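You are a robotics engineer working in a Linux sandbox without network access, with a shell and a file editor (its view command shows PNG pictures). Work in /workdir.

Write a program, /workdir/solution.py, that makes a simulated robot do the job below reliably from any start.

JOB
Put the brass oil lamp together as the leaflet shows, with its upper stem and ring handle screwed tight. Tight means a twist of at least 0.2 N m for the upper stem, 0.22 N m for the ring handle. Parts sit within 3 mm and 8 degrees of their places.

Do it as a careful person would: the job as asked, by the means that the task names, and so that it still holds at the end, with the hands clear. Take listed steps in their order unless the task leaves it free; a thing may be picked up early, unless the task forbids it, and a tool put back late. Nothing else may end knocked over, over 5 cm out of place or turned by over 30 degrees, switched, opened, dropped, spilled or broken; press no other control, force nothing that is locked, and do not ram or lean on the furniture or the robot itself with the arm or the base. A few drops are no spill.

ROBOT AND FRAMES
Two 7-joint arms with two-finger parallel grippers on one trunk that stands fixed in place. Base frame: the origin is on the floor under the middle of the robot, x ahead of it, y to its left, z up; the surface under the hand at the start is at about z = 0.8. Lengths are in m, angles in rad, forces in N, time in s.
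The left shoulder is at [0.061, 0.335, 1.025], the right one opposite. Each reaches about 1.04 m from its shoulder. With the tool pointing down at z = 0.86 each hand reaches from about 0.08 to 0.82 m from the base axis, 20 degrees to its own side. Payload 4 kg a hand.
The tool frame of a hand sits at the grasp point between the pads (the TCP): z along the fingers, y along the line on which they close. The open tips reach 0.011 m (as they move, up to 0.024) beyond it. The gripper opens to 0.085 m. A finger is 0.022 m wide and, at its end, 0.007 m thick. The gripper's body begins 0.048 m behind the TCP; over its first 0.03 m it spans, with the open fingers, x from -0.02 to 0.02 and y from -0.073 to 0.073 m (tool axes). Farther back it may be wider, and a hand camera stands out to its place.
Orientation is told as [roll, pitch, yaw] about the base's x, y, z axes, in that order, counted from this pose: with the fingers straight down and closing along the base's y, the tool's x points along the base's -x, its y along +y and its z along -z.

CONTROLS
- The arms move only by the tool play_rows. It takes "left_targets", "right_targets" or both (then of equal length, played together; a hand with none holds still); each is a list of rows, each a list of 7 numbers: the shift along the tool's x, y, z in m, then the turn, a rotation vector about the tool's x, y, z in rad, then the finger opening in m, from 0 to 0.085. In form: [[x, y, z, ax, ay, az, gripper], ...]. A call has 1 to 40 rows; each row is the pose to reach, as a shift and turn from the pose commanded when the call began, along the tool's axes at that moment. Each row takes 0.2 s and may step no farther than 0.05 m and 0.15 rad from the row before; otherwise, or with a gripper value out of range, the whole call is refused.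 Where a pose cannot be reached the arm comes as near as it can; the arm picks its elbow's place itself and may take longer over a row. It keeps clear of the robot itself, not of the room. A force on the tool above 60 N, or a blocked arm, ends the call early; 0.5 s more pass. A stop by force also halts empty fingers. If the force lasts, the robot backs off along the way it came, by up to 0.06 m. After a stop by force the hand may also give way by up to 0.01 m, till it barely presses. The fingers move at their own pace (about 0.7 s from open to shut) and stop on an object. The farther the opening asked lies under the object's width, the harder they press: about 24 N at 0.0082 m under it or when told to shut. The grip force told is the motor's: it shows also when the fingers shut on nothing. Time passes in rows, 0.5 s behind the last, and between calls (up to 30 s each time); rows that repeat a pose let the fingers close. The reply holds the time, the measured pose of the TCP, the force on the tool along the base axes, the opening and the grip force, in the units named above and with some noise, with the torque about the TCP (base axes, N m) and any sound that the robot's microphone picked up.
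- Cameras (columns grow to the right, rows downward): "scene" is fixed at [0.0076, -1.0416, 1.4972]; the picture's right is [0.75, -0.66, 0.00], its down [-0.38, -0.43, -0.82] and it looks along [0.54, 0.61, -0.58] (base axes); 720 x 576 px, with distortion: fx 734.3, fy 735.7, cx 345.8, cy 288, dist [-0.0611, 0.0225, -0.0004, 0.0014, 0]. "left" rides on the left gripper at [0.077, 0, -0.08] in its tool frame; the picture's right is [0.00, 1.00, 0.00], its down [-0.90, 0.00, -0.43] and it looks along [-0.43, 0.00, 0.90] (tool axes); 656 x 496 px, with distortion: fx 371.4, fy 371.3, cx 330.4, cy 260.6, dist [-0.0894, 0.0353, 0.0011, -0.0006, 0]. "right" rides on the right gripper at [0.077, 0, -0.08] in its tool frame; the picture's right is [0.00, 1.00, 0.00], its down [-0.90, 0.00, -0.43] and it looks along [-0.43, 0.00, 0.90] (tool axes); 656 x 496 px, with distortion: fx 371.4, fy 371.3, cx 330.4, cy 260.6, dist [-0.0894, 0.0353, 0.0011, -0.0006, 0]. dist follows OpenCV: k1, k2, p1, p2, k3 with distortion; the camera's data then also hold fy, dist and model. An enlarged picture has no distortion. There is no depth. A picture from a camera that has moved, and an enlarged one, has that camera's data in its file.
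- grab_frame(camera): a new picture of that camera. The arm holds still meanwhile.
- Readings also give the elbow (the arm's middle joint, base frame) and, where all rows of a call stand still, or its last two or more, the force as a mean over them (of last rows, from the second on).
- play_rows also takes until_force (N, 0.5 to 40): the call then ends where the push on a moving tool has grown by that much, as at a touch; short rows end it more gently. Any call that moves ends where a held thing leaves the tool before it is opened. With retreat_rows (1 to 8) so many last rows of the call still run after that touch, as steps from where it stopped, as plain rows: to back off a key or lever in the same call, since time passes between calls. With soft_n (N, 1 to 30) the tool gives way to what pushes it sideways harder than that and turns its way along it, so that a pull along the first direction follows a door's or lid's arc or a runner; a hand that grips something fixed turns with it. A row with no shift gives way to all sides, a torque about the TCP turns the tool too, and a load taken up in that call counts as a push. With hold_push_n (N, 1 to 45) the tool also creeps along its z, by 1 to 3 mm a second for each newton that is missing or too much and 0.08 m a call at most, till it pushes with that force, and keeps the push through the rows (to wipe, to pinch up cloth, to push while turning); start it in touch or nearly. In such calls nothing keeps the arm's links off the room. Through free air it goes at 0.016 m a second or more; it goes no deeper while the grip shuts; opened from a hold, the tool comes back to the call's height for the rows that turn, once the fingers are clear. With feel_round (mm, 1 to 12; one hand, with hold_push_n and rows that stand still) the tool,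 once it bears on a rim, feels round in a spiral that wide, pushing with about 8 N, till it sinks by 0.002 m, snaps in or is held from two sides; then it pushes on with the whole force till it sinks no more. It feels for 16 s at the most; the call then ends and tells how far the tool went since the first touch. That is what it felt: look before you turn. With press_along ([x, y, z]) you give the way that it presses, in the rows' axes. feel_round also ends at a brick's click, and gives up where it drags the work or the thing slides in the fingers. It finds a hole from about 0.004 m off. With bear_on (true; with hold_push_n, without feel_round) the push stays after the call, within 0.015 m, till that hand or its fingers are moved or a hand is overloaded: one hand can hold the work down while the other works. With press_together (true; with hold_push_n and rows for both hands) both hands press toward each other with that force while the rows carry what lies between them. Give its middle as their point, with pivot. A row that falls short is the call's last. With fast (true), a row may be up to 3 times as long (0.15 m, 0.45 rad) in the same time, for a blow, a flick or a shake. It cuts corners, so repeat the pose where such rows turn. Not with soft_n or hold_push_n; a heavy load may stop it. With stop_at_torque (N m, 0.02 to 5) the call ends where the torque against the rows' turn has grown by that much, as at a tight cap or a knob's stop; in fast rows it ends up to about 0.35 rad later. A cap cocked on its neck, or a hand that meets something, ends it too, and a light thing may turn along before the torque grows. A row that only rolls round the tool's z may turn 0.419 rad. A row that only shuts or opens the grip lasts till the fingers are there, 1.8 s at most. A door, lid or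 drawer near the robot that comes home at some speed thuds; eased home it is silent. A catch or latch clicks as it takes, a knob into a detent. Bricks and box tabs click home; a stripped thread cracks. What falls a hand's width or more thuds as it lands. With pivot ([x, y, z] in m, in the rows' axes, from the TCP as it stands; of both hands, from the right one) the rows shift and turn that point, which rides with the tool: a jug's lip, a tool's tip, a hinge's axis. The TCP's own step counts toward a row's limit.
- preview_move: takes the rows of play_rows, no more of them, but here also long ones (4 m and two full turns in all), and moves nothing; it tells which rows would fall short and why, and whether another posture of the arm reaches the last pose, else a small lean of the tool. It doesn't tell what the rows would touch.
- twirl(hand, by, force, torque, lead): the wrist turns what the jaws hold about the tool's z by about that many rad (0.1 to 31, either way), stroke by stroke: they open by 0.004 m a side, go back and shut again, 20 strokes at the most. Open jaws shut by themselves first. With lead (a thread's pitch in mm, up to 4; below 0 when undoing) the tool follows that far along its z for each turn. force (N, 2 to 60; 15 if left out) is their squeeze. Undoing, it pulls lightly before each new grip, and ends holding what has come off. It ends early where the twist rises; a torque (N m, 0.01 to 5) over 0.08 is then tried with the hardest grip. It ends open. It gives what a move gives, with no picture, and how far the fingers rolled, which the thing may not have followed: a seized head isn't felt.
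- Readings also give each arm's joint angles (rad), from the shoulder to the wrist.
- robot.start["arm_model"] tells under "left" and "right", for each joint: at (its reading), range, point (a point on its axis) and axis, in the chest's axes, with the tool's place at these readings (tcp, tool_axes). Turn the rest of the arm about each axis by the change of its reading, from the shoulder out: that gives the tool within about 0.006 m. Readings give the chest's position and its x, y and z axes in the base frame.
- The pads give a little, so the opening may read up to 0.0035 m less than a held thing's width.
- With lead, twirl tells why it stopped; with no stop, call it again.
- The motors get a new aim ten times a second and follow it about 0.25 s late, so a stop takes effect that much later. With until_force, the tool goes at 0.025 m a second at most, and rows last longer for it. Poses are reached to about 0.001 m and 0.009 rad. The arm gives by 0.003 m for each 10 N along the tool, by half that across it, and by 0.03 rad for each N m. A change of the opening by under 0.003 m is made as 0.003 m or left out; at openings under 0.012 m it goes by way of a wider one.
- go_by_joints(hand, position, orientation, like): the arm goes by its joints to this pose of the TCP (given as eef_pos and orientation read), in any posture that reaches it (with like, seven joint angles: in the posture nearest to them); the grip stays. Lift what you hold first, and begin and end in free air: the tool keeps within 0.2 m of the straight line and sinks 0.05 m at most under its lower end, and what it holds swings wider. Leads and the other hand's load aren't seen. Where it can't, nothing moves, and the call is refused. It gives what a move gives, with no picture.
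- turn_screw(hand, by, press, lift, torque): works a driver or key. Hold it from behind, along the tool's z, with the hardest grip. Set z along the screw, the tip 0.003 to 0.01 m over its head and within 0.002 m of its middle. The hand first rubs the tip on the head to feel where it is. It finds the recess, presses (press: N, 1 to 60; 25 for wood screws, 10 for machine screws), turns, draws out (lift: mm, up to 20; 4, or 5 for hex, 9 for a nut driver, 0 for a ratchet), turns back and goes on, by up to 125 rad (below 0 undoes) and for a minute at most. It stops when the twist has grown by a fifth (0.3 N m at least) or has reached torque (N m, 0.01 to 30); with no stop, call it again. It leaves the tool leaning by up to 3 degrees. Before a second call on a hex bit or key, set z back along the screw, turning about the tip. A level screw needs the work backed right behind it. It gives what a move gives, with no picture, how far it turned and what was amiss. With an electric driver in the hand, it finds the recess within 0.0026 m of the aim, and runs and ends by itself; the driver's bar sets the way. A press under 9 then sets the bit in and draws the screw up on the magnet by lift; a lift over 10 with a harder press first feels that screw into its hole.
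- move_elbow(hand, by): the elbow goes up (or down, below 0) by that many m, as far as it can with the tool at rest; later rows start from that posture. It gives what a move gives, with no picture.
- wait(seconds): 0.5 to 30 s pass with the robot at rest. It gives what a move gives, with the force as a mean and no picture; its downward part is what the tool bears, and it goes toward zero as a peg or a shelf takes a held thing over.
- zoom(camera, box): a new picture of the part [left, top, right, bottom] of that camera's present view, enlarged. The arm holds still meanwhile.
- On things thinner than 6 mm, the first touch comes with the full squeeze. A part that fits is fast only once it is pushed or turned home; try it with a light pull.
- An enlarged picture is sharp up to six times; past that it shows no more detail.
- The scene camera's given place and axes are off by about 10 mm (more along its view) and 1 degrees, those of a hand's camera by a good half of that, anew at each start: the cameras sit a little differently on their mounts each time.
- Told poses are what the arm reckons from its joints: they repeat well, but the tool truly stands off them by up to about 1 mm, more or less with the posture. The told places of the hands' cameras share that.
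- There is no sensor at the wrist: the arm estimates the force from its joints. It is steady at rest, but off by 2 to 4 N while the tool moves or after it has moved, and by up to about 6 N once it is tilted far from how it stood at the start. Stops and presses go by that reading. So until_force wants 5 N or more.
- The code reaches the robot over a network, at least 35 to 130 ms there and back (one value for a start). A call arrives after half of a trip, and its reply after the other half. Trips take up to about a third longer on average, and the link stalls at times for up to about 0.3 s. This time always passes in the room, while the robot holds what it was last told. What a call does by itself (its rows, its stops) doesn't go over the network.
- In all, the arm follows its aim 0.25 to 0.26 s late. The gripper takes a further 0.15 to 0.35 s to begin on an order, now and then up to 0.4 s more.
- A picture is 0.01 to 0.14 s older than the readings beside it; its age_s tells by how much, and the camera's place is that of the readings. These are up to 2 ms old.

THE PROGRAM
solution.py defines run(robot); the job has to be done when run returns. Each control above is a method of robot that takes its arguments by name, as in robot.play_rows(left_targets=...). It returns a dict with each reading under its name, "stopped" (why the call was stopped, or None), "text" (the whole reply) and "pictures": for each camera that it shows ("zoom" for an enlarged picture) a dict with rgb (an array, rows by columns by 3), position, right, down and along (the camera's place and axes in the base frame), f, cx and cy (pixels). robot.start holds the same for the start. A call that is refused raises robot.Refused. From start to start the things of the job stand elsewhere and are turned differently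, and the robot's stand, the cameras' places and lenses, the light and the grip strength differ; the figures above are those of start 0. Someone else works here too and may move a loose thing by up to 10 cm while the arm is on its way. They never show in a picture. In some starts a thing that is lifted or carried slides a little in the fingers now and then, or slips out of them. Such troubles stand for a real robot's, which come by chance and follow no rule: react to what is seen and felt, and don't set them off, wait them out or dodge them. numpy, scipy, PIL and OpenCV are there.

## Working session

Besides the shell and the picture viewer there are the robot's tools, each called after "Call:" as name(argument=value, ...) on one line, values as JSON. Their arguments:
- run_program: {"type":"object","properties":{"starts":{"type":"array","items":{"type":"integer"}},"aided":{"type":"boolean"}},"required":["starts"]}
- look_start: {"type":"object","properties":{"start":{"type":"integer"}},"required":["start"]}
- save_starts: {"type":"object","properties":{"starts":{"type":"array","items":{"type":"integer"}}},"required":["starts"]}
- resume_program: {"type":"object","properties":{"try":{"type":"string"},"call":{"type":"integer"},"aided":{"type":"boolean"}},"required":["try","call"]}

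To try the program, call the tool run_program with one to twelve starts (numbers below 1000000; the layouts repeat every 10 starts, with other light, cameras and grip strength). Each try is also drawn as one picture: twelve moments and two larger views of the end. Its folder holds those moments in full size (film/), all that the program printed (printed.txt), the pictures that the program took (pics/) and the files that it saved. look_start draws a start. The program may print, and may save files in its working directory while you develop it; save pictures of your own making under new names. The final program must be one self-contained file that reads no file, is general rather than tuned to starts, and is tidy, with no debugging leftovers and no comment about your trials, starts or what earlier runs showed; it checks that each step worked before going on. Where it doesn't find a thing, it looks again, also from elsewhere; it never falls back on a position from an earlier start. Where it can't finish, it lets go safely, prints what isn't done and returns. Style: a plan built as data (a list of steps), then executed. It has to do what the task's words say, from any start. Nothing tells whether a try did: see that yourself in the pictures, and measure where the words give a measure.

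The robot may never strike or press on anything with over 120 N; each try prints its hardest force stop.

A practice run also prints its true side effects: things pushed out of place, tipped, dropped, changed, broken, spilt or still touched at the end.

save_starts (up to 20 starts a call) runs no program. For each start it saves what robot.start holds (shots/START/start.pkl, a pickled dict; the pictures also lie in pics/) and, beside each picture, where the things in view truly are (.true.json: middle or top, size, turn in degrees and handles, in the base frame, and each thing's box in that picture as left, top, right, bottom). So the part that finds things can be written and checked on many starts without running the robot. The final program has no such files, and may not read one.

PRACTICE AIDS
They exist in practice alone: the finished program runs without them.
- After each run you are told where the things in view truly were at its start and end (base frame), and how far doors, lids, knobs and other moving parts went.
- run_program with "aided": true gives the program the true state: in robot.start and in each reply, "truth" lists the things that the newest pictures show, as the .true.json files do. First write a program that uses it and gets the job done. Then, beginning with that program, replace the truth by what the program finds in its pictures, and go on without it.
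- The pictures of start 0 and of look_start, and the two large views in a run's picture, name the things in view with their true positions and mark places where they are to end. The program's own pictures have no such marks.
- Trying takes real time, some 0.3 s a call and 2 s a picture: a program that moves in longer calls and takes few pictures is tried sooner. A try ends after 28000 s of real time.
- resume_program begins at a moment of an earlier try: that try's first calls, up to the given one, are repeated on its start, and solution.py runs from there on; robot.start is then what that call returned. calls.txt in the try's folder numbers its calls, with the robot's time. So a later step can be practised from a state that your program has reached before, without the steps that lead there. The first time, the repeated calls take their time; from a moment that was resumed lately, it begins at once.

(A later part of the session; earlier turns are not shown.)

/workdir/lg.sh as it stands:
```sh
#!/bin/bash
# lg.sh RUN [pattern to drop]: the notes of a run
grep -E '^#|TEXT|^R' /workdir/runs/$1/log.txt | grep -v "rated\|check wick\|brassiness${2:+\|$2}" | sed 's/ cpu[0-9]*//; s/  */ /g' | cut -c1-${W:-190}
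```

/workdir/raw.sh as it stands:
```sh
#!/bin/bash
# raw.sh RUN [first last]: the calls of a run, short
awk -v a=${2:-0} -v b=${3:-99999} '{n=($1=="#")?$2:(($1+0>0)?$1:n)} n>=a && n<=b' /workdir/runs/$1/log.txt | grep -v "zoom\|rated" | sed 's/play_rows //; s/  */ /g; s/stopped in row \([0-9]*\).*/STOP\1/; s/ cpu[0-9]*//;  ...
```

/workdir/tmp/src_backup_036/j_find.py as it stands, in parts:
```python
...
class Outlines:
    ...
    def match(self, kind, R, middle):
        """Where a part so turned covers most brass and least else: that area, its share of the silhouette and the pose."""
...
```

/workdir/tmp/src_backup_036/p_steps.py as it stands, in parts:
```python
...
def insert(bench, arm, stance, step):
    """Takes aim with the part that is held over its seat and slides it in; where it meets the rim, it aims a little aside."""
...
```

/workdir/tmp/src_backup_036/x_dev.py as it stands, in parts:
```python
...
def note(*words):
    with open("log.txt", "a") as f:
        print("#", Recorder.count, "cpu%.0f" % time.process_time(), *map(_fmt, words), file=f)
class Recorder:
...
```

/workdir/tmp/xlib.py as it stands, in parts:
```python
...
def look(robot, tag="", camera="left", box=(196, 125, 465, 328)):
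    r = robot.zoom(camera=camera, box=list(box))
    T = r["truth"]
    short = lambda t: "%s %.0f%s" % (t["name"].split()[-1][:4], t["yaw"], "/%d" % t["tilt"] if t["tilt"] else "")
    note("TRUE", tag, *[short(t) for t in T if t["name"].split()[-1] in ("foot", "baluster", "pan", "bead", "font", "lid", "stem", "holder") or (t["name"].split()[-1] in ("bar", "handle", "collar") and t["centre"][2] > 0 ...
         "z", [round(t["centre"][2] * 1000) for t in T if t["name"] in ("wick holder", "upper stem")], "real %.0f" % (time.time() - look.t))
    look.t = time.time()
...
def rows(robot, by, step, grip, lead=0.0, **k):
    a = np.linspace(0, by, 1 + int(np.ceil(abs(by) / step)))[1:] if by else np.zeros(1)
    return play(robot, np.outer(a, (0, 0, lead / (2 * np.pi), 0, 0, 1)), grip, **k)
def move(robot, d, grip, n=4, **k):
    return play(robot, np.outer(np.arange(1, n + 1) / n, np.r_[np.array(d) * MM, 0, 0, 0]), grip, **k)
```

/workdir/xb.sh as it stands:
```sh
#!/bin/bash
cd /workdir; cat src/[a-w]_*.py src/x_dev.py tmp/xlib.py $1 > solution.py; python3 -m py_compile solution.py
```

```bash
cd /workdir; ./lg.sh 037_start51 | cut -c1-200; W=170 ./raw.sh 037_start51 0 30 | grep -v "^#" | head -24
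```

```text
# 1 TRUE start foot -76 balu -110 pan 141 bead -147 font -30 hold -92 hold -151 hold 72 hold -121 lid 127 stem -85 z (946 946 946 946 1003) real 941
# 3 TRUE idle20 foot -76 balu -110 pan 141 bead -147 font -30 hold -92 hold -151 hold 72 hold -121 lid 127 stem -85 z (946 946 946 946 1003) real 20
# 5 TRUE idle20 foot -76 balu -110 pan 141 bead -147 font -30 hold -92 hold -151 hold 72 hold -121 lid 127 stem -85 z (946 946 946 946 1003) real 19
# 9 TRUE held18 foot -76 balu -110 pan 141 bead -147 font -30 hold -92 hold -151 hold 72 hold -121 lid 127 stem -84 z (946 946 946 946 1003) real 74
# 13 TRUE held18 foot -76 balu -110 pan 141 bead -147 font -30 hold -92 hold -151 hold 72 hold -121 lid 127 stem -84 z (946 946 946 946 1003) real 71
# 17 TRUE slow 1 foot -76 balu -110 pan 141 bead -147 font -30 hold -92 hold -151 hold 72 hold -121 lid 127 stem 140 z (946 946 946 946 1002) real 33
# 21 TRUE slow -1 foot -76 balu -110 pan 141 bead -147 font -30 hold -92 hold -151 hold 72 hold -121 lid 127 stem -83 z (946 946 946 946 1003) real 36
# 25 TRUE slow 1 foot -76 balu -110 pan 141 bead -147 font -30 hold -92 hold -151 hold 72 hold -121 lid 127 stem 140 z (946 946 946 946 1003) real 37
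# 29 TRUE slow -1 foot -76 balu -110 pan 141 bead -147 font -30 hold -92 hold -151 hold 72 hold -121 lid 127 stem -83 z (946 946 946 946 1003) real 35
# 33 TRUE slow 1 foot -76 balu -110 pan 141 bead -147 font -30 hold -92 hold -151 hold 72 hold -121 lid 127 stem 140 z (946 946 946 946 1003) real 33
# 37 TRUE slow -1 foot -76 balu -110 pan 141 bead -147 font -30 hold -92 hold -151 hold 72 hold -121 lid 127 stem -82 z (946 946 946 946 1003) real 30
# 41 TRUE fast 1 foot -76 balu -110 pan 141 bead -147 font -30 hold -92 hold -151 hold 72 hold -121 lid 127 stem 140 z (946 946 946 946 1002) real 18
# 45 TRUE fast -1 foot -76 balu -110 pan 141 bead -147 font -30 hold -92 hold -151 hold 72 hold -121 lid 127 stem -82 z (946 946 946 946 1003) real 18
# 49 TRUE fast 1 foot -76 balu -110 pan 141 bead -147 font -30 hold -92 hold -151 hold 72 hold -121 lid 127 stem 140 z (946 946 946 946 1002) real 15
# 53 TRUE fast -1 foot -76 balu -110 pan 141 bead -147 font -30 hold -92 hold -151 hold 72 hold -121 lid 127 stem -82 z (946 946 946 946 1003) real 16
# 57 TRUE fast 1 foot -76 balu -110 pan 141 bead -147 font -30 hold -92 hold -151 hold 72 hold -121 lid 127 stem 140 z (946 946 946 946 1002) real 16
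# 61 TRUE fast -1 foot -76 balu -110 pan 141 bead -147 font -30 hold -92 hold -151 hold 72 hold -121 lid 127 stem -82 z (946 946 946 946 1003) real 17
# 65 TRUE firm 1 foot -76 balu -110 pan 141 bead -147 font -30 hold -92 hold -151 hold 72 hold -121 lid 127 stem 140 z (946 946 946 946 1002) real 18
# 69 TRUE firm -1 foot -76 balu -110 pan 141 bead -147 font -30 hold -92 hold -151 hold 72 hold -121 lid 127 stem -82 z (946 946 946 946 1003) real 17
# 73 TRUE firm 1 foot -76 balu -110 pan 141 bead -147 font -30 hold -92 hold -151 hold 72 hold -121 lid 127 stem 140 z (946 946 946 946 1002) real 17
# 77 TRUE firm -1 foot -76 balu -110 pan 141 bead -147 font -30 hold -92 hold -151 hold 72 hold -121 lid 127 stem -82 z (946 946 946 946 1003) real 17
# 81 TRUE firm 1 foot -76 balu -110 pan 141 bead -147 font -30 hold -92 hold -151 hold 72 hold -121 lid 127 stem 140 z (946 946 946 946 1002) real 15
# 85 TRUE firm -1 foot -76 balu -110 pan 141 bead -147 font -30 hold -92 hold -151 hold 72 hold -121 lid 127 stem -82 z (946 946 946 946 1003) real 16
2 t861 wait r {'seconds': 20} -> [583.1 -35.5 998.8] F [-0.8 -1. 0.7] M [ 0.13 -0.35 -0.06] gap 44.7/0 
4 t882 wait r {'seconds': 20} -> [583.1 -35.5 998.8] F [-0.6 -1. 0.7] M [ 0.15 -0.29 -0.04] gap 44.7/0 
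6 t883 r n1 [g23.] -> [583.3 -35.9 998.9] F [-1. -1.5 0. ] M [ 0.21 -0.29 -0.18] gap 26.1/18 
7 t902 wait r {'seconds': 18} -> [583.3 -35.9 998.9] F [-1. -1.3 -0.1] M [ 0.23 -0.29 -0.18] gap 26.1/18 
8 t903 r n1 [g44.] -> [583.3 -35.9 998.9] F [-1. -1.3 -0.1] M [ 0.21 -0.27 -0.16] gap 44.1/0 
10 t904 r n1 [g23.] -> [583.3 -35.9 998.9] F [-1. -1.4 0. ] M [ 0.24 -0.3 -0.17] gap 26.1/18 
11 t923 wait r {'seconds': 18} -> [583.4 -35.7 998.9] F [-1. -1.4 0.1] M [ 0.25 -0.27 -0.19] gap 25.5/17 
12 t924 r n1 [g44.] -> [583.4 -35.7 998.8] F [-0.9 -1.5 0. ] M [ 0.26 -0.27 -0.16] gap 44.1/0 
14 t926 r n1 [g23.] -> [583.4 -35.7 998.9] F [-0.9 -1.4 0.1] M [ 0.23 -0.27 -0.16] gap 25.5/18 
15 t932 r n30 [ 0. 0. 0.48 0. 0. 137.52 23. ] -> [583.8 -35.3 998.5] F [ 0.3 -2.6 -0.6] M [ 0.44 0.05 -0.13] gap 25.5/17 
16 t933 r n1 [g44.] -> [583.7 -35.3 998.5] F [ 0.1 -2.7 -0.6] M [ 0.43 0.06 -0.15] gap 44.1/0 
18 t935 r n1 [g23.] -> [583.8 -35.3 998.6] F [ 0.2 -2.6 -0.6] M [ 0.42 0.05 -0.13] gap 25.5/18 
19 t941 r n30 [ 0. 0. -0.48 0. 0. -137.52 23. ] -> [583.4 -35.7 999. ] F [ 0.3 -1.7 0.2] M [ 0.27 -0.19 -0.01] gap 25.5/18 
20 t942 r n1 [g44.] -> [583.4 -35.7 998.9] F [ 0.2 -1.9 -0.1] M [ 0.28 -0.17 0. ] gap 44.1/0 
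22 t944 r n1 [g23.] -> [583.4 -35.7 999. ] F [ 0.3 -1.8 -0.1] M [ 0.26 -0.18 0. ] gap 25.5/18 
23 t950 r n30 [ 0. 0. 0.48 0. 0. 137.52 23. ] -> [583.8 -35.3 998.8] F [-0.9 -3.1 -0.5] M [ 0.47 -0.41 -0.13] gap 25.5/18 
24 t952 r n1 [g44.] -> [583.8 -35.2 998.8] F [-1.2 -2.9 -0.5] M [ 0.47 -0.44 -0.13] gap 44.1/0 
26 t953 r n1 [g23.] -> [583.8 -35.3 998.9] F [-1.1 -3. -0.4] M [ 0.46 -0.46 -0.13] gap 25.5/18 
27 t960 r n30 [ 0. 0. -0.48 0. 0. -137.52 23. ] -> [583.5 -35.7 999.1] F [-1.9 -1.7 -0.4] M [ 0.24 -0.18 -0.14] gap 25.5/18 
28 t961 r n1 [g44.] -> [583.5 -35.7 999.1] F [-1.8 -1.8 -0.8] M [ 0.26 -0.17 -0.16] gap 44.1/0 
30 t962 r n1 [g23.] -> [583.5 -35.7 999.1] F [-1.8 -1.9 -0.7] M [ 0.24 -0.17 -0.17] gap 25.5/18 
```

```bash
cd /workdir && cat > tmp/calls.py <<'E'
import re, numpy as np
pat=re.compile(r'^(\d+) t(\d+) (\w+) (\w) (?:n(\d+) \[([^\]]*)\])?(.*?)-> \[([^\]]*)\] F \[([^\]]*)\] M \[([^\]]*)\] gap ([\d.]+)/(\d+)(.*)')
f=lambda s:np.array(s.split(),float)
def load(run):
    out=[]
    for l in open('/workdir/runs/%s/log.txt'%run):
        m=pat.match(l)
        if m: out.append(dict(n=int(m[1]),t=int(m[2]),ctl=m[3],hand=m[4],rows=int(m[5] or 0),row=f(m[6]) if m[6] else None,opt=m[7],p=f(m[8]),F=f(m[9]),M=f(m[10]),gap=float(m[11]),grip=int(m[12]),stop=m[13].strip(),thud=False,notes=[]))
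        elif 'thud' in l and 'TEXT' in l: out[-1]['thud']=True
        elif l.startswith('#') and out: out[-1]['notes'].append(l.strip())
    return out
E
python3 - <<'E'
import sys; sys.path.insert(0,'/workdir')
from tmp.calls import *
import glob,os
np.set_printoptions(precision=2,suppress=True)
allr=[]
for run in sorted(glob.glob('runs/03[167]_*')):
    run=os.path.basename(run); C=load(run)
    for a,b,c in zip(C,C[1:],C[2:]):
        if b['row'] is not None and not b['row'][:6].any() and b['row'][6]<30 and a['gap']>40 and b['p'][2]>985 and c['row'] is not None and abs(c['row'][5])>1 and not c['row'][:2].any():
            allr.append((np.linalg.norm((b['M']-a['M'])[:2]),run,b['n'],b['t']-a['t'],b['p']-a['p'],b['F']-a['F'],b['M']-a['M'],b['gap'],b['grip'],c['thud'],b['p'][2]))
allr.sort(key=lambda r:-r[0]); print(len(allr), np.percentile([r[0] for r in allr],[50,75,90,97]))
for r in allr[:22]+[r for r in allr if r[9]]: print('%.2f'%r[0],*r[1:])
E
```

```text
828 [0.05 0.1  0.17 0.25]
1.02 031_start45 590 1 [-0.3 -0.1  2.4] [0.9 0.9 7.4] [-0.39  0.94 -0.12] 23.2 36 False 998.9
0.63 036_start51 506 2 [0. 0. 1.] [-1.  -0.2  2.7] [-0.61 -0.14  0.03] 25.5 19 True 999.3
0.55 036_start54 462 2 [ 1.  -1.4  0.1] [ 0.7 -0.1  1.1] [-0.27 -0.48  0.06] 26.1 18 False 997.6
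0.48 036_start56 545 2 [ 0.1 -0.7  0.2] [0.7 0.1 1.1] [-0.22  0.43 -0.02] 26.4 19 False 998.8
0.39 036_start56 669 2 [-0.8 -1.6 -0.1] [-1.6 -1.4  0.9] [-0.27 -0.28  0.03] 23.1 31 False 1000.8
0.38 036_start56 814 2 [ 0.2  0.2 -1. ] [ 0.1  2.3 -2.1] [-0.38 -0.03 -0.13] 6.8 29 False 1080.9
0.38 031_start43 692 2 [0.2 0.3 2.7] [1.  0.3 3.3] [0.3  0.23 0.03] 23.2 40 False 999.9
0.36 036_start55 531 2 [-0.6  0.9  0.1] [-4.1  2.7  0.7] [-0.03 -0.36  0.06] 23.2 20 False 1001.2
0.36 036_start56 637 1 [0.  0.1 1.3] [-0.5 -2.2  1.2] [ 0.36 -0.01 -0.06] 23.1 31 False 999.8
0.35 036_start55 876 2 [ 0.3 -0.6  0. ] [-0.5 -0.9  0.7] [-0.18 -0.3   0.02] 6.7 5 False 1080.9
0.34 036_start56 786 1 [ 0.  -2.2 -0.1] [ 2.  -2.8 -0.2] [-0.07  0.33  0.  ] 6.5 30 False 1081.7
0.33 036_start56 781 1 [ 0.1 -0.1 -0.7] [ 0.5 -2.5 -2.1] [ 0.29  0.16 -0.04] 6.8 30 False 1082.0
0.32 036_start55 866 1 [0.  0.  0.2] [1.  1.5 0.7] [-0.29  0.13  0.01] 6.7 4 False 1081.2
0.32 036_start53 580 2 [ 0.1 -0.1 -0.2] [1.7 0.5 0.5] [ 0.06 -0.31 -0.01] 23.6 26 False 999.6
0.30 036_start56 819 2 [-0.3  0.4 -0.6] [-0.5  2.3  1.1] [0.05 0.3  0.  ] 6.8 30 False 1081.8
0.30 031_start43 485 2 [-0.5  0.2 -0.1] [-0.9 -1.   1. ] [-0.3   0.02  0.11] 25.3 40 False 993.6
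0.30 036_start58 721 1 [0.6 0.8 0.4] [3.6 3.9 1.1] [-0.27  0.13  0.09] 6.4 34 False 1082.3
0.29 036_start51 539 1 [0.2 0.9 0. ] [0.6 1.2 1.2] [-0.25  0.15  0.09] 26.1 18 False 997.5
0.28 036_start55 480 2 [0.2 0.  2.3] [-2.3 -0.6  1.9] [ 0.16 -0.23 -0.03] 23.5 1 False 1002.0
0.28 036_start56 640 2 [-0.2  0.2  1. ] [-1.1 -0.9  1.1] [ 0.23 -0.16  0.  ] 23.1 32 False 999.9
0.27 036_start56 558 1 [-0.5 -0.3  1.9] [ 1.5  1.8 -1.3] [-0.03  0.27 -0.17] 23.1 12 False 1000.7
0.27 036_start55 754 2 [-1.  -0.6  0.3] [-1.2 -1.5  0.8] [-0.01  0.27  0.01] 26.7 21 False 994.6
0.63 036_start51 506 2 [0. 0. 1.] [-1.  -0.2  2.7] [-0.61 -0.14  0.03] 25.5 19 True 999.3
0.11 031_start41 437 2 [ 0.1 -0.2  0.1] [2.3 1.2 0.4] [ 0.03 -0.11  0.02] 26.8 41 True 998.8
0.06 036_start53 534 2 [0.  0.2 0. ] [0.5 0.6 0.2] [ 0.    0.06 -0.02] 23.6 0 True 1000.0
```

```bash
cd /workdir
cat > tmp/x6.py <<'E'
def timed(robot, tag, n, s=1.0):
    out = []
    for _ in range(n):
        t = time.time(); robot.wait(seconds=s); out.append((time.time() - t) / s)
    note("TIME", tag, out)
def run(robot):
    robot = Recorder(robot)
    look(robot, "start")
    timed(robot, "idle", 4)
    for _ in range(2):
        rows(robot, 0, 1, 0.023); timed(robot, "held", 6)
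        rows(robot, 0, 1, 0.044); timed(robot, "after", 10, 0.5)
    for k in range(60):
        d = np.array([0, (1.0, -1.0, 1.5, -1.5)[k % 4], 0])
        move(robot, d, 0.036, 1)
        rows(robot, 0, 1, 0.023); rows(robot, 0.3 * (-1) ** k, 0.3, 0.023); rows(robot, 0, 1, 0.036)
        move(robot, -d, 0.036, 1)
        if k % 10 == 9: look(robot, str(k))
E
./xb.sh tmp/x6.py
```

```text
(no output)
```

Call:
resume_program(try="036_start51", call=500, aided=true)

```text
start 51: the program ran to its end; ended at 1198 s after 347 calls; force stops 0; side effects: none; picture: runs/038_start51/film.png
truly, at the start (base frame, m): lamp foot middle [0.7, -0.01, 0.886], turned -90.0 degrees; baluster middle [0.585, 0.2, 0.833], turned -90.0 degrees; drip pan middle [0.68, 0.355, 0.821], turned -96.0 degrees; brass bead middle [0.562, 0.123, 0.823], turned -165.0 degrees; oil font middle [0.71, 0.16, 0.834], turned -45.0 degrees; wick holder middle [0.57, 0.32, 0.822], turned -90.0 degrees; wick holder middle [0.57, 0.27, 0.822], turned -90.0 degrees; wick holder middle [0.556, 0.382, 0.808], turned 177.0 degrees; wick holder middle [0.62, 0.27, 0.822], turned -90.0 degrees; font lid middle [0.605, -0.134, 0.824], turned 150.0 degrees; shade bar middle [0.666, -0.206, 0.822], turned -93.0 degrees; fluted collar middle [0.659, -0.337, 0.82], turned -157.0 degrees; lamp shade middle [0.752, -0.181, 0.85], turned -3.0 degrees; lamp shade middle [0.748, -0.256, 0.85], turned -3.0 degrees; upper stem middle [0.567, -0.24, 0.826], turned 90.0 degrees; ring handle middle [0.711, -0.264, 0.822], turned -39.0 degrees
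truly, at the end (base frame, m): lamp foot middle [0.583, -0.035, 0.886], turned -76.0 degrees; baluster middle [0.584, -0.035, 0.847], turned -110.0 degrees; drip pan middle [0.583, -0.035, 0.874], turned 141.0 degrees; brass bead middle [0.583, -0.035, 0.891], turned -146.0 degrees; oil font middle [0.583, -0.035, 0.92], turned -12.0 degrees; wick holder middle [0.64, -0.048, 0.946], turned -58.0 degrees; wick holder middle [0.571, -0.091, 0.946], turned -99.0 degrees; wick holder middle [0.595, 0.021, 0.946], turned 8.0 degrees; wick holder middle [0.569, 0.003, 0.879], turned 167.0 degrees; font lid middle [0.583, -0.035, 0.95], turned 124.0 degrees; shade bar middle [0.666, -0.206, 0.822], turned -93.0 degrees; fluted collar middle [0.659, -0.337, 0.82], turned -157.0 degrees; lamp shade middle [0.752, -0.181, 0.85], turned -3.0 degrees; lamp shade middle [0.748, -0.256, 0.85], turned -3.0 degrees; upper stem middle [0.583, -0.035, 1.003], turned -114.0 degrees; ring handle middle [0.711, -0.264, 0.822], turned -39.0 degrees
```

```bash
cd /workdir; ./lg.sh 038_start51 | cut -c1-200; W=170 ./raw.sh 038_start51 335 350 | grep -v "^#"
```

```text
# 1 TRUE start foot -76 balu -110 pan 141 bead -147 font -30 hold -92 hold -151 hold 72 hold -121 lid 127 stem -85 z (946 946 946 946 1003) real 2
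# 5 TIME idle (1.45 1.39 1.67 1.42)
# 12 TIME held (9.26 6.17 5.98 5.48 5.07 5.00)
# 23 TIME after (1.99 1.77 1.70 1.69 1.92 1.69 1.73 1.73 1.75 1.70)
# 30 TIME held (5.13 4.95 4.93 5.00 5.00 5.28)
# 41 TIME after (1.74 2.75 1.94 1.90 1.86 1.89 1.88 1.88 1.89 1.90)
# 92 TRUE 9 foot -76 balu -110 pan 141 bead -146 font -12 hold -58 hold -99 hold 8 hold 166/110 lid 124 stem -94 z (946 946 946 879 1003) real 222
# 143 TRUE 19 foot -76 balu -110 pan 141 bead -146 font -12 hold -58 hold -99 hold 8 hold 166/110 lid 124 stem -94 z (946 946 946 879 1003) real 119
# 194 TRUE 29 foot -76 balu -110 pan 141 bead -146 font -12 hold -58 hold -99 hold 8 hold 166/110 lid 124 stem -106 z (946 946 946 879 1003) real 110
# 245 TRUE 39 foot -76 balu -110 pan 141 bead -146 font -12 hold -58 hold -99 hold 8 hold 167/110 lid 124 stem -108 z (946 946 946 879 1003) real 104
# 296 TRUE 49 foot -76 balu -110 pan 141 bead -146 font -12 hold -58 hold -99 hold 8 hold 167/110 lid 124 stem -114 z (946 946 946 879 1003) real 98
# 347 TRUE 59 foot -76 balu -110 pan 141 bead -146 font -12 hold -58 hold -99 hold 8 hold 167/110 lid 124 stem -114 z (946 946 946 879 1003) real 72
335 t1188 r n1 [g36.] -> [603.6 -26.2 999.4] F [-0.4 -2. -1.8] M [ 0.21 -0.18 -0.16] gap 36.3/0 
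336 t1189 r n1 [0. 1. 0. 0. 0. 0. 36.] -> [604. -28. 999.3] F [-0.8 -2.2 -1.1] M [ 0.28 -0.2 -0.24] gap 36.3/0 
337 t1190 r n1 [ 0. 1.5 0. 0. 0. 0. 36. ] -> [604.7 -28.5 999.7] F [-1. -2.4 -1.7] M [ 0.33 -0.3 -0.14] gap 36.3/0 
338 t1191 r n1 [g23.] -> [604.6 -28. 999.6] F [-0.5 -0.7 -1.9] M [ 0.3 -0.13 -0.16] gap 23.7/0 
339 t1192 r n1 [ 0. 0. 0. 0. 0. 17.19 23. ] -> [604.9 -28.9 999.5] F [ 0. -1.6 -1.7] M [ 0.27 -0.09 -0.17] gap 23.7/0 
340 t1193 r n1 [g36.] -> [604.5 -28.6 999.4] F [-0.4 -1.2 -1.2] M [ 0.24 -0.19 -0.07] gap 36.3/0 
341 t1194 r n1 [0. -1.5 0. 0. 0. 0. 36. ] -> [604.3 -27.1 999.2] F [-1.7 -2.1 -0.6] M [ 0.28 -0.48 -0.08] gap 36.3/0 
342 t1194 r n1 [ 0. -1.5 0. 0. 0. 0. 36. ] -> [604. -25.7 999.2] F [-1.9 -2.6 -1.2] M [ 0.43 -0.52 -0.09] gap 36.3/0 
343 t1196 r n1 [g23.] -> [604.1 -25.8 999.1] F [-1.5 -3.2 -1.4] M [ 0.45 -0.56 -0.11] gap 23.7/0 
344 t1196 r n1 [ 0. 0. 0. 0. 0. -17.19 23. ] -> [ 603.5 -25.5 1000. ] F [-1.5 -1.6 -2.2] M [ 0.21 -0.36 0.01] gap 23.7/0 
345 t1198 r n1 [g36.] -> [ 603.5 -25.5 1000. ] F [-1.5 -1.6 -2.1] M [ 0.2 -0.35 0.03] gap 36.3/0 
346 t1198 r n1 [0. 1.5 0. 0. 0. 0. 36. ] -> [604.2 -27.5 998.8] F [-1.3 -0.8 -1.3] M [ 0.05 -0.2 -0.06] gap 36.3/0 
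```

```bash
cd /workdir && W=190 ./raw.sh 038_start51 1 100 | grep -v "^#\|wait"
```

```text
6 t848 r n1 [g23.] -> [583.3 -35.9 998.9] F [-1. -0.6 1.4] M [-0.01 -0.27 0. ] gap 26.1/18 
13 t859 r n1 [g44.] -> [583.4 -35.9 998.9] F [-1.4 -0.5 1.4] M [-0.05 -0.28 0.02] gap 44.1/0 
24 t871 r n1 [g23.] -> [583.4 -35.9 998.9] F [-1. -0.3 1.1] M [-0.07 -0.25 0.04] gap 25.5/17 
31 t881 r n1 [g44.] -> [583.4 -35.9 998.9] F [-0.9 -0.3 1.2] M [-0.07 -0.21 0.01] gap 44.1/0 
42 t893 r n1 [ 0. 1. 0. 0. 0. 0. 36.] -> [584.2 -36.2 998.8] F [-2.4 -1.8 -0.3] M [ 0.28 -0.38 -0.06] gap 36.0/0 
43 t894 r n1 [g23.] -> [583.6 -35.5 999.1] F [-0.9 0.4 0.3] M [ 0.35 -0.24 -0.11] gap 25.5/18 
44 t895 r n1 [ 0. 0. 0. 0. 0. 17.19 23. ] -> [583.5 -35.7 998.9] F [-1.5 -1.3 -1.1] M [ 0.3 0.04 -0.03] gap 25.5/17 
45 t896 r n1 [g36.] -> [584.3 -36.5 998.9] F [-1.4 -1.2 1.2] M [ 0.11 -0.31 -0.08] gap 36.0/0 
46 t897 r n1 [0. -1. 0. 0. 0. 0. 36.] -> [583.3 -35.6 999.1] F [-1. -0.8 1.3] M [ 0.11 -0.27 -0.14] gap 36.0/0 
47 t898 r n1 [ 0. -1. 0. 0. 0. 0. 36.] -> [583.9 -34.8 999.1] F [-1.5 -1.6 0.3] M [ 0.3 -0.24 -0.02] gap 36.0/0 
48 t899 r n1 [g23.] -> [583.5 -35.4 999.2] F [-3.2 -3.2 -0.6] M [ 0.05 -0.46 -0.07] gap 25.5/18 
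49 t900 r n1 [ 0. 0. 0. 0. 0. -17.19 23. ] -> [583.5 -34.9 999.2] F [-2.5 -2. -1. ] M [-0.07 -0.53 0.06] gap 25.5/18 
50 t901 r n1 [g36.] -> [583.9 -34.2 999.2] F [-0.9 -1.8 -1.3] M [ 0.24 -0.26 -0.18] gap 36.0/0 
51 t902 r n1 [0. 1. 0. 0. 0. 0. 36.] -> [584.4 -35.8 999.4] F [ 0.3 -1.9 -2.3] M [ 0.22 -0.18 -0.2 ] gap 36.0/0 
52 t903 r n1 [ 0. 1.5 0. 0. 0. 0. 36. ] -> [585. -36.4 999.3] F [-0.7 -1. -1. ] M [ 0.1 -0.19 -0.22] gap 36.0/0 
53 t904 r n1 [g23.] -> [584.3 -35.7 999.4] F [-2.7 0.7 -1.3] M [ 0.22 -0.38 0.01] gap 25.5/18 
54 t905 r n1 [ 0. 0. 0. 0. 0. 17.19 23. ] -> [584.3 -35.5 999.2] F [-1.8 -0.7 -2.8] M [ 0.44 -0.07 -0.12] gap 25.5/18 
55 t906 r n1 [g36.] -> [585.2 -36.9 999.1] F [-1.8 -1.4 0.3] M [ 0.13 -0.34 -0.16] gap 36.0/0 
56 t907 r n1 [0. -1.5 0. 0. 0. 0. 36. ] -> [584.8 -35.3 999. ] F [-1. -2.4 0.2] M [ 0.18 -0.29 0. ] gap 36.0/0 
57 t908 r n1 [ 0. -1.5 0. 0. 0. 0. 36. ] -> [584.6 -33.7 999. ] F [-2.5 -3. -0.7] M [ 0.37 -0.59 -0.07] gap 36.0/0 
58 t909 r n1 [g23.] -> [584.2 -35.6 999.2] F [-2.2 -4.2 -0.7] M [ 0.11 -0.33 -0.05] gap 25.5/18 
59 t910 r n1 [ 0. 0. 0. 0. 0. -17.19 23. ] -> [584.3 -35.3 999.1] F [ 0.1 -5.6 -0.5] M [ 0.38 -0.3 -0.29] gap 26.4/18 
60 t912 r n1 [g36.] -> [584. -33.6 998.9] F [-1.2 -1.2 -0.9] M [ 0.19 -0.19 -0.09] gap 36.0/0 
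61 t912 r n1 [0. 1.5 0. 0. 0. 0. 36. ] -> [584.7 -35.2 998.6] F [-1.8 -2. -1.1] M [ 0.41 -0.36 -0.08] gap 36.0/0 
62 t913 r n1 [ 0. 1. 0. 0. 0. 0. 36.] -> [585.5 -36. 999.2] F [-3. -1.9 0.1] M [ 0.44 -0.5 -0.07] gap 36.0/0 
63 t914 r n1 [g23.] -> [584.9 -34.9 999.4] F [-0.9 1.2 -1. ] M [ 0.3 -0.21 -0.07] gap 26.4/18 
64 t916 r n1 [ 0. 0. 0. 0. 0. 17.19 23. ] -> [585.1 -35.3 999.3] F [-3.3 -2.2 0.2] M [ 0.58 -0.28 -0.14] gap 26.1/16 
65 t916 r n1 [g36.] -> [585.9 -35.9 999.3] F [-0.9 -2. 1.3] M [ 0.17 -0.12 -0.12] gap 36.3/0 
66 t917 r n1 [0. -1. 0. 0. 0. 0. 36.] -> [584.9 -35.2 999.3] F [ 0.2 -1.7 1.7] M [ 0.2 -0.01 -0.28] gap 36.3/0 
67 t918 r n1 [ 0. -1. 0. 0. 0. 0. 36.] -> [584.6 -33.8 999.4] F [ 0.5 -2.6 -0.7] M [ 0.37 -0.03 -0.23] gap 36.3/0 
68 t919 r n1 [g23.] -> [585.2 -35.2 999.7] F [-1. -6.1 0.1] M [ 0.36 -0.07 -0.13] gap 26.1/17 
69 t921 r n1 [ 0. 0. 0. 0. 0. -17.19 23. ] -> [585.2 -34.4 999.3] F [ 0. -5.3 1.1] M [ 0.54 -0.48 -0.11] gap 26.4/18 
70 t922 r n1 [g36.] -> [585.1 -33.8 999.1] F [ 0.4 -2.2 0. ] M [ 0.32 -0.1 -0.11] gap 36.0/0 
71 t923 r n1 [0. 1. 0. 0. 0. 0. 36.] -> [586. -34.4 999.4] F [-0.1 -2.8 0.3] M [ 0.32 -0.12 -0.03] gap 36.0/0 
72 t924 r n1 [ 0. 1.5 0. 0. 0. 0. 36. ] -> [586.2 -36.1 999.1] F [-1.2 -1.9 -0.5] M [ 0.26 -0.28 -0.12] gap 36.0/0 
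73 t925 r n1 [g23.] -> [585.4 -34.7 999.1] F [-1.9 1.1 -1.1] M [ 0.34 -0.26 -0.08] gap 26.4/18 
74 t926 r n1 [ 0. 0. 0. 0. 0. 17.19 23. ] -> [585.5 -35.2 998.9] F [-0.4 -0.5 -0.7] M [ 0.19 0.01 -0.2 ] gap 26.1/16 
75 t927 r n1 [g36.] -> [586.3 -35.8 999.1] F [-0.4 -2.2 -1.7] M [ 0.23 -0.15 -0.02] gap 36.3/0 
76 t928 r n1 [0. -1.5 0. 0. 0. 0. 36. ] -> [586.1 -34.3 999.2] F [-0.4 -2.2 -0.8] M [ 0.24 -0.19 -0.01] gap 36.3/0 
77 t929 r n1 [ 0. -1.5 0. 0. 0. 0. 36. ] -> [585.6 -32.9 999.2] F [ 0.6 -2. -2.1] M [ 0.33 0.05 -0.1 ] gap 36.3/0 
78 t930 r n1 [g23.] -> [586. -34.9 999.2] F [ 1.1 -5.2 -0.5] M [ 0.3 -0.2 -0.1] gap 26.1/18 
79 t931 r n1 [ 0. 0. 0. 0. 0. -17.19 23. ] -> [585.9 -34.1 999.4] F [ 0.7 -4.9 0. ] M [ 0.15 -0.19 -0.25] gap 26.4/18 
80 t932 r n1 [g36.] -> [585.4 -33.3 999.1] F [-0.6 -0.8 -0.5] M [ 0.18 -0.12 -0.15] gap 36.0/0 
81 t933 r n1 [0. 1.5 0. 0. 0. 0. 36. ] -> [586.5 -34. 999.1] F [-0.7 -1.2 -0.3] M [ 0.32 -0.14 -0.19] gap 36.0/0 
82 t934 r n1 [ 0. 1. 0. 0. 0. 0. 36.] -> [586.5 -35.2 998.9] F [ 0. -0.8 -0.9] M [ 0.17 -0.07 -0.16] gap 36.0/0 
83 t935 r n1 [g23.] -> [586. -34.2 999.3] F [-3.5 0.1 -1.3] M [ 0.2 -0.39 -0.16] gap 26.4/17 
84 t937 r n1 [ 0. 0. 0. 0. 0. 17.19 23. ] -> [586.7 -34.9 999.2] F [-0.9 -0.9 0.6] M [ 0.13 -0.23 -0.19] gap 26.1/17 
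85 t938 r n1 [g36.] -> [586.7 -34.9 999.2] F [-0.7 -1. 0.6] M [ 0.1 -0.26 -0.13] gap 36.0/0 
86 t939 r n1 [0. -1. 0. 0. 0. 0. 36.] -> [586.7 -34.9 999.2] F [-0.6 -1. 0.5] M [ 0.11 -0.24 -0.14] gap 36.0/0 
87 t940 r n1 [ 0. -1. 0. 0. 0. 0. 36.] -> [586.6 -33.4 999.1] F [ 0.1 -1.9 -0.9] M [ 0.1 -0.1 -0.01] gap 36.0/0 
88 t941 r n1 [g23.] -> [587. -34.8 999.4] F [ 0. -4.6 -1.1] M [ 0.14 -0.22 -0.1 ] gap 26.1/18 
89 t943 r n1 [ 0. 0. 0. 0. 0. -17.19 23. ] -> [586.7 -33.9 999.3] F [ 1.9 -2. -0.7] M [ 0.23 -0.3 -0.19] gap 26.4/17 
90 t944 r n1 [g36.] -> [586.2 -33.4 999.1] F [-0.8 -1.4 -0.3] M [ 0.32 -0.21 -0.02] gap 36.0/0 
91 t945 r n1 [0. 1. 0. 0. 0. 0. 36.] -> [587.1 -34.1 999.3] F [-2.3 -1.8 0.7] M [ 0.18 -0.55 -0.07] gap 36.0/0 
93 t946 r n1 [ 0. 1.5 0. 0. 0. 0. 36. ] -> [587.2 -35.4 998.9] F [-1.4 -1.5 0. ] M [ 0.12 -0.38 -0.13] gap 36.0/0 
94 t947 r n1 [g23.] -> [586.4 -34. 999. ] F [-4.5 1. -1.2] M [-0.12 -0.29 -0.23] gap 26.4/18 
95 t948 r n1 [ 0. 0. 0. 0. 0. 17.19 23. ] -> [586.8 -34.9 999.1] F [-3.8 0.2 0.1] M [ 0.17 -0.15 -0.12] gap 26.1/16 
96 t949 r n1 [g36.] -> [587.6 -35.5 999.1] F [-0.1 -2.5 -1.8] M [ 0.26 -0.04 -0.01] gap 36.0/0 
97 t950 r n1 [0. -1.5 0. 0. 0. 0. 36. ] -> [587.3 -34.1 999.2] F [-1.5 -2.2 0.1] M [ 0.31 -0.38 -0.15] gap 36.0/0 
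98 t951 r n1 [ 0. -1.5 0. 0. 0. 0. 36. ] -> [587.2 -32.6 998.7] F [-0.9 -2.4 -0.3] M [ 0.37 -0.27 -0.11] gap 36.0/0 
99 t952 r n1 [g23.] -> [587.5 -34.4 999.3] F [ 0.1 -3.8 0.3] M [ 0.12 -0.27 -0.11] gap 26.1/18 
100 t953 r n1 [ 0. 0. 0. 0. 0. -17.19 23. ] -> [587.3 -33.4 999.2] F [-0.2 -3.9 -0.4] M [ 0.09 -0.2 -0.19] gap 26.4/17 
```

```bash
cd /workdir && for s in 52 54 56 58; do echo == $s; grep -B3 "left the tool" runs/036_start$s/log.txt | grep -v "^#" | sed 's/play_rows //; s/  */ /g' | cut -c1-210; done; for s in 50 52 54 55 56 57 58 59; do echo == $s; ./lg.sh 036_start$s | grep -E "wring|screw " | awk '{ if ($3=="screw") printf "\n  "; else printf "%s%s:%s@%s/%s ", ($4=="3.14"?"H":($4=="0.07"?"s":"B")), ($5=="True"?"!":""), $7, substr($(NF-3),1,5), substr($(NF-1),1,2)}' | sed 's/0\.\([0-9][0-9]\)@/\1@/g'; echo; done | cut -c1-1500
```

```text
== 52
571 t1064 r n8 [ -0. -0. -0. -0. -0. -180.01 44. ] -> [592.6 -40.9 999.5] F [ 0.1 0.6 -0.1] M [ 0.03 0.17 -0.11] gap 43.9/0 
572 t1064 r n1 [-0.06 0.17 -0.85 0. 0. 0. 44. ] -> [ 592.6 -41.2 1000.3] F [-0.2 0.4 0.4] M [ 0.09 0.08 -0.17] gap 43.9/0 
573 t1066 r n1 [ 0. 0. 0. 0. 0. 0. 23.] -> [ 592.6 -41.2 1000.4] F [0. 0.3 0.4] M [ 0.1 0.1 -0.17] gap 26.0/17 
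574 t1073 r n40 [ 0. 0. 0.8 0. 0. 179.37 23. ] {'stop_at_torque': 0.23} -> [592.5 -40.9 999.5] F [-0.9 0.5 -0.5] M [-0.11 0.07 -0.08] gap 26.0/7 stopped in row 25 (right hand): the held thing left the tool; the
--
579 t1084 r n8 [ -0. -0. -0. -0. -0. -180.01 44. ] -> [593.1 -40.6 998.8] F [-0.8 1.1 0.9] M [-0.03 0.04 -0.1 ] gap 44.4/0 
580 t1085 r n1 [ 0.04 -0.53 -1.55 0. 0. 0. 44. ] -> [ 592.6 -41.2 1000.8] F [-1. 1.4 1.2] M [ 0.04 -0.01 -0.24] gap 44.4/0 
581 t1087 r n1 [ 0. 0. 0. 0. 0. 0. 23.] -> [ 592.6 -41.2 1000.5] F [-1.2 0.9 1. ] M [ 0.03 -0.03 -0.08] gap 32.9/0 stopped in row 1 (right hand): the held thing left the tool; the commanded pose is now the meas
== 54
444 t773 r n8 [ -0. -0. -0. -0. -0. -180.01 44. ] -> [608.2 -90.3 999.5] F [ 1.8 -0.7 0.5] M [ 0.36 0.24 -0.12] gap 44.4/0 
445 t774 r n1 [-0.18 0.1 -0.5 0. 0. 0. 44. ] -> [608.1 -90.2 999.8] F [ 1.8 -0.6 0.4] M [ 0.35 0.25 -0.12] gap 44.4/0 
446 t775 r n1 [ 0. 0. 0. 0. 0. 0. 23.] -> [ 608. -90. 1002.5] F [ 1. -1.8 3.1] M [ 0.52 0.25 -0.08] gap 23.1/11 
447 t776 r n40 [ 0. 0. 0.8 0. 0. 179.2 23. ] {'stop_at_torque': 0.23} -> [ 608. -90.6 1000.2] F [ 0.8 -0.8 -0.4] M [0.27 0.16 0.06] gap 26.1/6 stopped in row 3 (right hand): the held thing left the tool; the co
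--
450 t783 r n15 [0. 0. 0.02 0. 0. 4.01 0. ] {'stop_at_torque': 0.42} -> [ 608.1 -90.3 1002.4] F [ 0.8 -2.3 4.2] M [ 0.46 -0.07 0.04] gap 23.1/26 
451 t784 r n1 [ 0. 0. 0. 0. 0. 0. 44.] -> [ 608.1 -90.5 1000.3] F [ 1.4 -1.8 2.6] M [0.31 0.18 0.04] gap 44.4/0 
452 t787 r n1 [ 0. 0. 0. 0. 0. 0. 23.] -> [ 608.4 -89.9 1002.2] F [ 2.7 -2. 0.4] M [ 0.32 0.21 -0.21] gap 23.1/24 stopped in row 1 (right hand): the held thing left the tool; the commanded pose is now the measu
--
616 t1130 r n2 [ -7.19 -4.9 -17.3 -0.79 0.67 1.41 0. ] -> [ 601.4 -111.5 1080.1] F [ 1. 3.6 -2.3] M [ 0.07 0.16 -0.24] gap 38.7/26 
617 t1131 r n4 [-6.44 0.23 1.54 -0.1 0.19 0.06 0. ] -> [ 601.9 -111.2 1073.3] F [-1.5 2.5 -1.2] M [-0.14 0.22 -0.54] gap 38.7/25 
618 t1133 r n11 [-10.66 -0.08 1.81 -0.1 0.19 0.06 0. ] {'until_force': 6} -> [ 601.3 -110.7 1065. ] F [-2.6 1.8 2.5] M [-0.51 0.14 -0.24] gap 7.2/25 stopped in row 9 (right hand): the held thing left the tool; 
== 56
491 t845 l n8 [ -0. -0. -0. -0. -0. -180.01 44. ] -> [ 606.5 68.5 1000.2] F [-2.8 1.1 1.2] M [-0.02 -0.32 -0.14] gap 44.4/0 
492 t846 l n1 [ 1.16 0.05 -1.15 0. 0. 0. 44. ] -> [ 607.9 68.6 1002.1] F [-2.5 0. 0. ] M [-0.06 -0.33 -0.11] gap 44.4/0 
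493 t849 l n1 [ 0. 0. 0. 0. 0. 0. 23.] -> [ 607.9 67.9 1003.9] F [-1.4 0. 3.3] M [ 0.01 -0.12 -0.14] gap 23.6/0 stopped in row 1 (left hand): the held thing left the tool; the commanded pose is now the measured
== 58
517 t895 l n8 [ -0. -0. -0. -0. -0. -180.01 44. ] -> [608.3 117.9 999.4] F [-0.3 0.2 -1.3] M [0.09 0.04 0.03] gap 44.0/0 
518 t895 l n1 [-0.42 -0.57 -0.05 0. 0. 0. 44. ] -> [606.9 118. 999.2] F [-0.2 -2. -1.9] M [0.35 0.12 0.04] gap 44.0/0 
519 t896 l n1 [ 0. 0. 0. 0. 0. 0. 23.] -> [607. 117.9 999.4] F [-0.7 -2. -2. ] M [0.36 0.02 0.05] gap 26.0/19 
520 t905 l n40 [ 0. 0. 0.8 0. 0. 180.01 23. ] {'stop_at_torque': 0.23} -> [607.7 118.2 997.7] F [ 1. -0.2 -0.3] M [ 0.07 0.09 -0.05] gap 26.4/18 stopped in row 37 (left hand): the held thing left the tool; the 
--
525 t916 l n8 [ -0. -0. -0. -0. -0. -180.01 44. ] -> [607.7 118.5 997.6] F [-0.9 0.3 -0.1] M [ 0.09 -0.09 -0.11] gap 44.4/0 
526 t916 l n1 [-0.46 0.21 -1.85 0. 0. 0. 44. ] -> [607.9 118.1 999.4] F [-1.3 -0.1 -0.1] M [ 0.12 -0.16 -0.06] gap 44.4/0 
527 t919 l n1 [ 0. 0. 0. 0. 0. 0. 23.] -> [ 607.3 117.8 1001.2] F [-0.8 -0.2 -0.5] M [ 0.17 -0.05 -0.03] gap 23.2/0 stopped in row 1 (left hand): the held thing left the tool; the commanded pose is now the meas
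== 50

  H:08@999.8/25 H:-02@998.9/25 H:00@998.2/25 H!:-05@998.2/26 s:01@998.2/25 H!:04@998.2/25 s:01@998.2/25 H:-01@996.9/25 H:06@996.5/25 H!:-09@996.5/25 s:02@996.5/25 H:04@995.9/25 s:05@995.9/25 H!:-07@995.9/25 s:15@995.9/25 s:14@995.9/25 s:15@995.9/25 s:29@995.9/25 s:21@995.9/25 s!:-05@995.9/25 B!:02@995.9/25 B!:-09@995.9/25 B!:-04@995.9/25 B!:-15@995.9/25 
  H:01@1081./6. H:02@1082./6. H:02@1082./6. H!:-03@1082./6. s:01@1082./6. H:03@1082./6. H!:-03@1082./6. s:05@1082./6. H:-04@1082./6. H:-01@1082./6. H!:-06@1082./6. s:18@1082./6. s:25@1082./6. s:22@1082./6. s:29@1082./6. s:27@1082./6. s:34@1082./6. 
== 52

  H:00@1000./26 H:01@999.5/26 H:-01@1000./26 H:-03@1000./26 H!:00@1000./26 s:04@1000./26 B:stem@now/me 
  H:04@997.7/25 H:03@997.4/25 H:05@997.4/25 H!:-05@997.4/25 s:21@997.4/25 s:24@997.4/25 s:29@997.4/25 s!:03@997.4/25 B!:02@997.4/25 B:22@997.4/23 B:19@997.4/23 B!:-08@997.4/23 
  H:00@1081./6. H:-01@1080./6. H:-08@1081./6. H:-02@1080./6. H:06@1080./6. H:01@1080./6. H:01@1080./6. H!:02@1080./6. s:20@1080./6. s:15@1080./6. s:24@1080./6. s:19@1080./6. s:25@1080./7. s:26@1080./7. s:27@1080./7. s:33@1080./7. s:41@1080./7. 
== 54

  H:04@999.0/25 H:01@998.8/25 H:02@999.6/25 H:-03@999.4/25 H:-08@999.7/25 H!:30@999.7/26 s:00@999.7/23 B:stem@now/me 
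  H:17@996.9/25 s:00@996.9/25 H!:00@996.9/26 s:01@996.9/26 H!:-03@996.9/26 s:-03@996.9/26 H:-08@997.3/26 H:04@997.1/26 H!:-07@997.1/26 s:25@997.1/23 s:06@997.1/25 s:07@997.1/25 s:15@997.1/25 s:20@997.1/25 s:17@997.1/23 s:16@997.1/23 s:15@997.1/22 s:25@997.1/23 s:22@997.1/23 B:29@997.1/23 B:28@997.1/22 B!:-04@997.1/23 B!:-05@997.1/23 
== 55

  H:04@]/26 H:00@998.8/26 H:01@]/26 H!:-01@]/23 s:04@]/23 H:03@1002./23 H:00@]/23 H:-02@]/23 H:02@]/23 H:-01@]/23 s:00@]/23 H:01@1001./23 s:09@1001./23 s:02@1001./23 s:-01@1001./23 s:02@1001./23 s:00@1001./23 s:04@1001./22 s:04@1001./22 s:07@1001./22 s:-03@1001./22 s:05@1001./22 H:-02@]/23 s:01@]/23 H:00@1000./23 s:02@1000./23 H:00@1000./23 s:04@1000./22 H:02@1000./23 s:02@1000./23 H:01@]/23 s:00@]/23 H:-01@]/23 s:-01@]/23 H:01@1000./23 s:03@1000./23 H:-01@1000./23 s:02@1000./23 H:01@1000./23 s:01@1000./23 H:-03@]/23 s:03@]/23 B:stem@does/ge 
  H:05@]/25 H!:-06@]/26 s:19@]/26 s:15@]/26 s:13@]/26 s:12@]/26 s:08@]/26 s:06@]/26 s:05@]/26 s:05@]/26 s:18@]/25 s:10@]/25 H!:-09@]/26 s:15@]/26 s:16@]/27 s:08@]/26 s:05@]/26 s:06@]/26 s:02@]/26 s:00@]/25 s:19@]/25 s:17@]/26 s:11@]/26 H!:01@]/25 s:20@]/25 s:27@]/26 s:20@]/26 s:23@]/26 s:18@]/26 s:17@]/26 s:15@]/26 s:12@]/26 s:12@]/26 s:05@]/26 B:17@]/26 B:05@]/26 B:13@]/26 B!:01@]/26 
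  H:09@1081./6. H:02@1081./6. H!:-01@1081./6. s:01@1081./6. H:04@1081./6. H:00@1081./6. H:01@1081./6. H:-01@]/6. H:01@1080./6. H!:21@1080./9. s:35@1080./7. 
== 56

  H:04@1001./26 B:stem@now/me 
  H:00@999.8/26 H!:-01@999.8/26 s:03@999.8/26 H!:-04@999.8/26 s:03@999.8/26 H!:-05@999.8/26 s:03@999.8/26 H:08@999.8/26 H!:-03@999.8/26 s:02@999.8/26 H:05@999.0/26 H:-03@998.4/26 H!:-03@998.4/25 s:00@998.4/25 H!:-01@998.4/23 s:00@998.4/23 H:02@1000./23 s:-02@1000./23 H:00@1000./23 s:02@1000./23 H:01@1000./23 s:02@1000./23 H:-01@1000./23 s:02@1000./23 H:02@1000./23 s:02@1000./23 H:-02@1001./23 s:-01@1001./23 H:01@1000./23 s:-05@1000./23 H!:03@1000./23 s:01@1000./23 H:00@1000./23 s:00@1000./23 H:07@1000./23 s:10@1000./23 s:03@1000./23 s:05@1000./23 s:03@1000./23 s:09@1000./23 s:09@1000./23 s:17@1000./23 s:09@1000./23 s:22@1000./23 s:32@1000./23 B!:-03@1000./23 B!:-06@1000./23 B!:-06@1000./23 B!:06@1000./23 
  H:06@1082./6. H:-03@1081./6. H!:-01@1081./6. s:01@1081./6. H:-03@1081./6. H:08@1081./6. H:-04@1080./6. H:-01@1080./6. H:03@1081./6. H!:05@1081./6. s:11@1081./6. s:24@1081./7. s:34@1081./7. 
== 57

  H!:-04@1000./27 s:00@1000./26 H:00@1000./26 H:01@1000./26 H:05@1000./26 H!:00@1000./26 s:-02@1000./22 H:-01@1002./23 H:00@1002./23 H:-06@1002./23 H:-01@1002./23 s:04@1002./23 H:00@1001./23 s:07@1001./22 H:-01@1001./23 s:00@1001./23 H!:00@1001./23 s:01@1001./23 H:-01@1001./23 s:01@1001./22 H:-01@1000./23 s:02@1000./23 H:01@1000./23 s:07@1000./23 H:-03@1000./23 s:14@1000./23 s:04@1000./23 s:03@1000./23 s:18@1000./23 s:11@1000./23 s:15@1000./23 s:12@1000./23 s:21@1000./23 s:20@1000./23 s:19@1000./23 H:04@1000./23 s:27@1000./23 s:26@1000./23 s:22@1000./23 s:22@1000./23 s:31@1000./23 B!:-07@1000./22 B!:-11@1000./22 B!:-07@1000./22 B!:-10@1000./22 
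  H!:-04@1081./6. s:01@1081./6. H:-02@1081./6. H:09@1080./6. H:02@1080./6. H!:06@1080./6. s:02@1080./6. H:02@1080./6. H:-10@1079./6. H:-02@1079./6. H:-02@1078./6. s:04@1078./6. H!:-02@1078./6. s:17@1078./6. s:24@1078./6. s:22@1078./6. s:27@1078./6. s:22@1078./6. s:26@1078./6. s:27@1078./6. s:46@1078./6. 
== 58

  H:-02@999.8/26 H:05@999.1/26 H!:-03@999.1/26 s:03@999.1/26 H:-01@998.5/26 H:-04@999.2/26 H!:03@999.2/26 s:03@999.2/26 B:stem@now/me 
  H:04@997.4/25 H:02@998.8/22 H:-08@999.4/23 H:07@999.5/23 H:12@999.3/23 H:-01@999.6/23 H:02@999.8/23 H:-02@1000./23 H:01@1000./23 s:09@1000./23 s:09@1000./23 s:12@1000./23 s:04@1000./23 s:18@1000./23 s:12@1000./23 s:24@1000./23 s:28@1000./23 s:18@1000./23 s:16@1000./23 B!:-04@1000./22 B!:-08@1000./23 B!:-06@1000./23 B!:-06@1000./23 
  H:07@1081./6. H:00@1081./6. H:00@1081./6. H:03@1081./6. H:-10@1080./6. H:06@1081./6. H:-07@1080./6. H:-03@1079./6. H!:-03@1079./6. s:24@1079./6. s:15@1079./6. s:26@1079./6. s:30@1079./6. s:25@1079./6. s:32@1079./7. s:33@1079./7. s:26@1079./7. s:35@1079./7. 
== 59

  H:00@999.0/26 H:03@]/26 H:-08@]/26 H!:-02@]/26 s:03@]/26 H:09@997.7/26 H:00@998.0/26 H:00@]/26 H:00@]/26 H:03@999.3/24 s:09@999.3/23 s:08@999.3/23 s:10@999.3/23 s:08@999.3/23 s:13@999.3/23 s:10@999.3/23 s:17@999.3/23 s:20@999.3/23 s:25@999.3/23 s:14@999.3/23 B:17@999.3/23 B:27@999.3/23 B:24@999.3/23 B!:-02@999.3/23 
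  H:01@]/6. H:01@1081./6. H:00@1081./6. H:00@1081./6. H:01@]/6. H:03@]/6. H:-01@]/6. H:05@1080./6. H!:16@1080./9. s:23@1080./7. s:21@1080./7. s:29@1080./7. s:31@1080./7. s:39@1080./7. 
```

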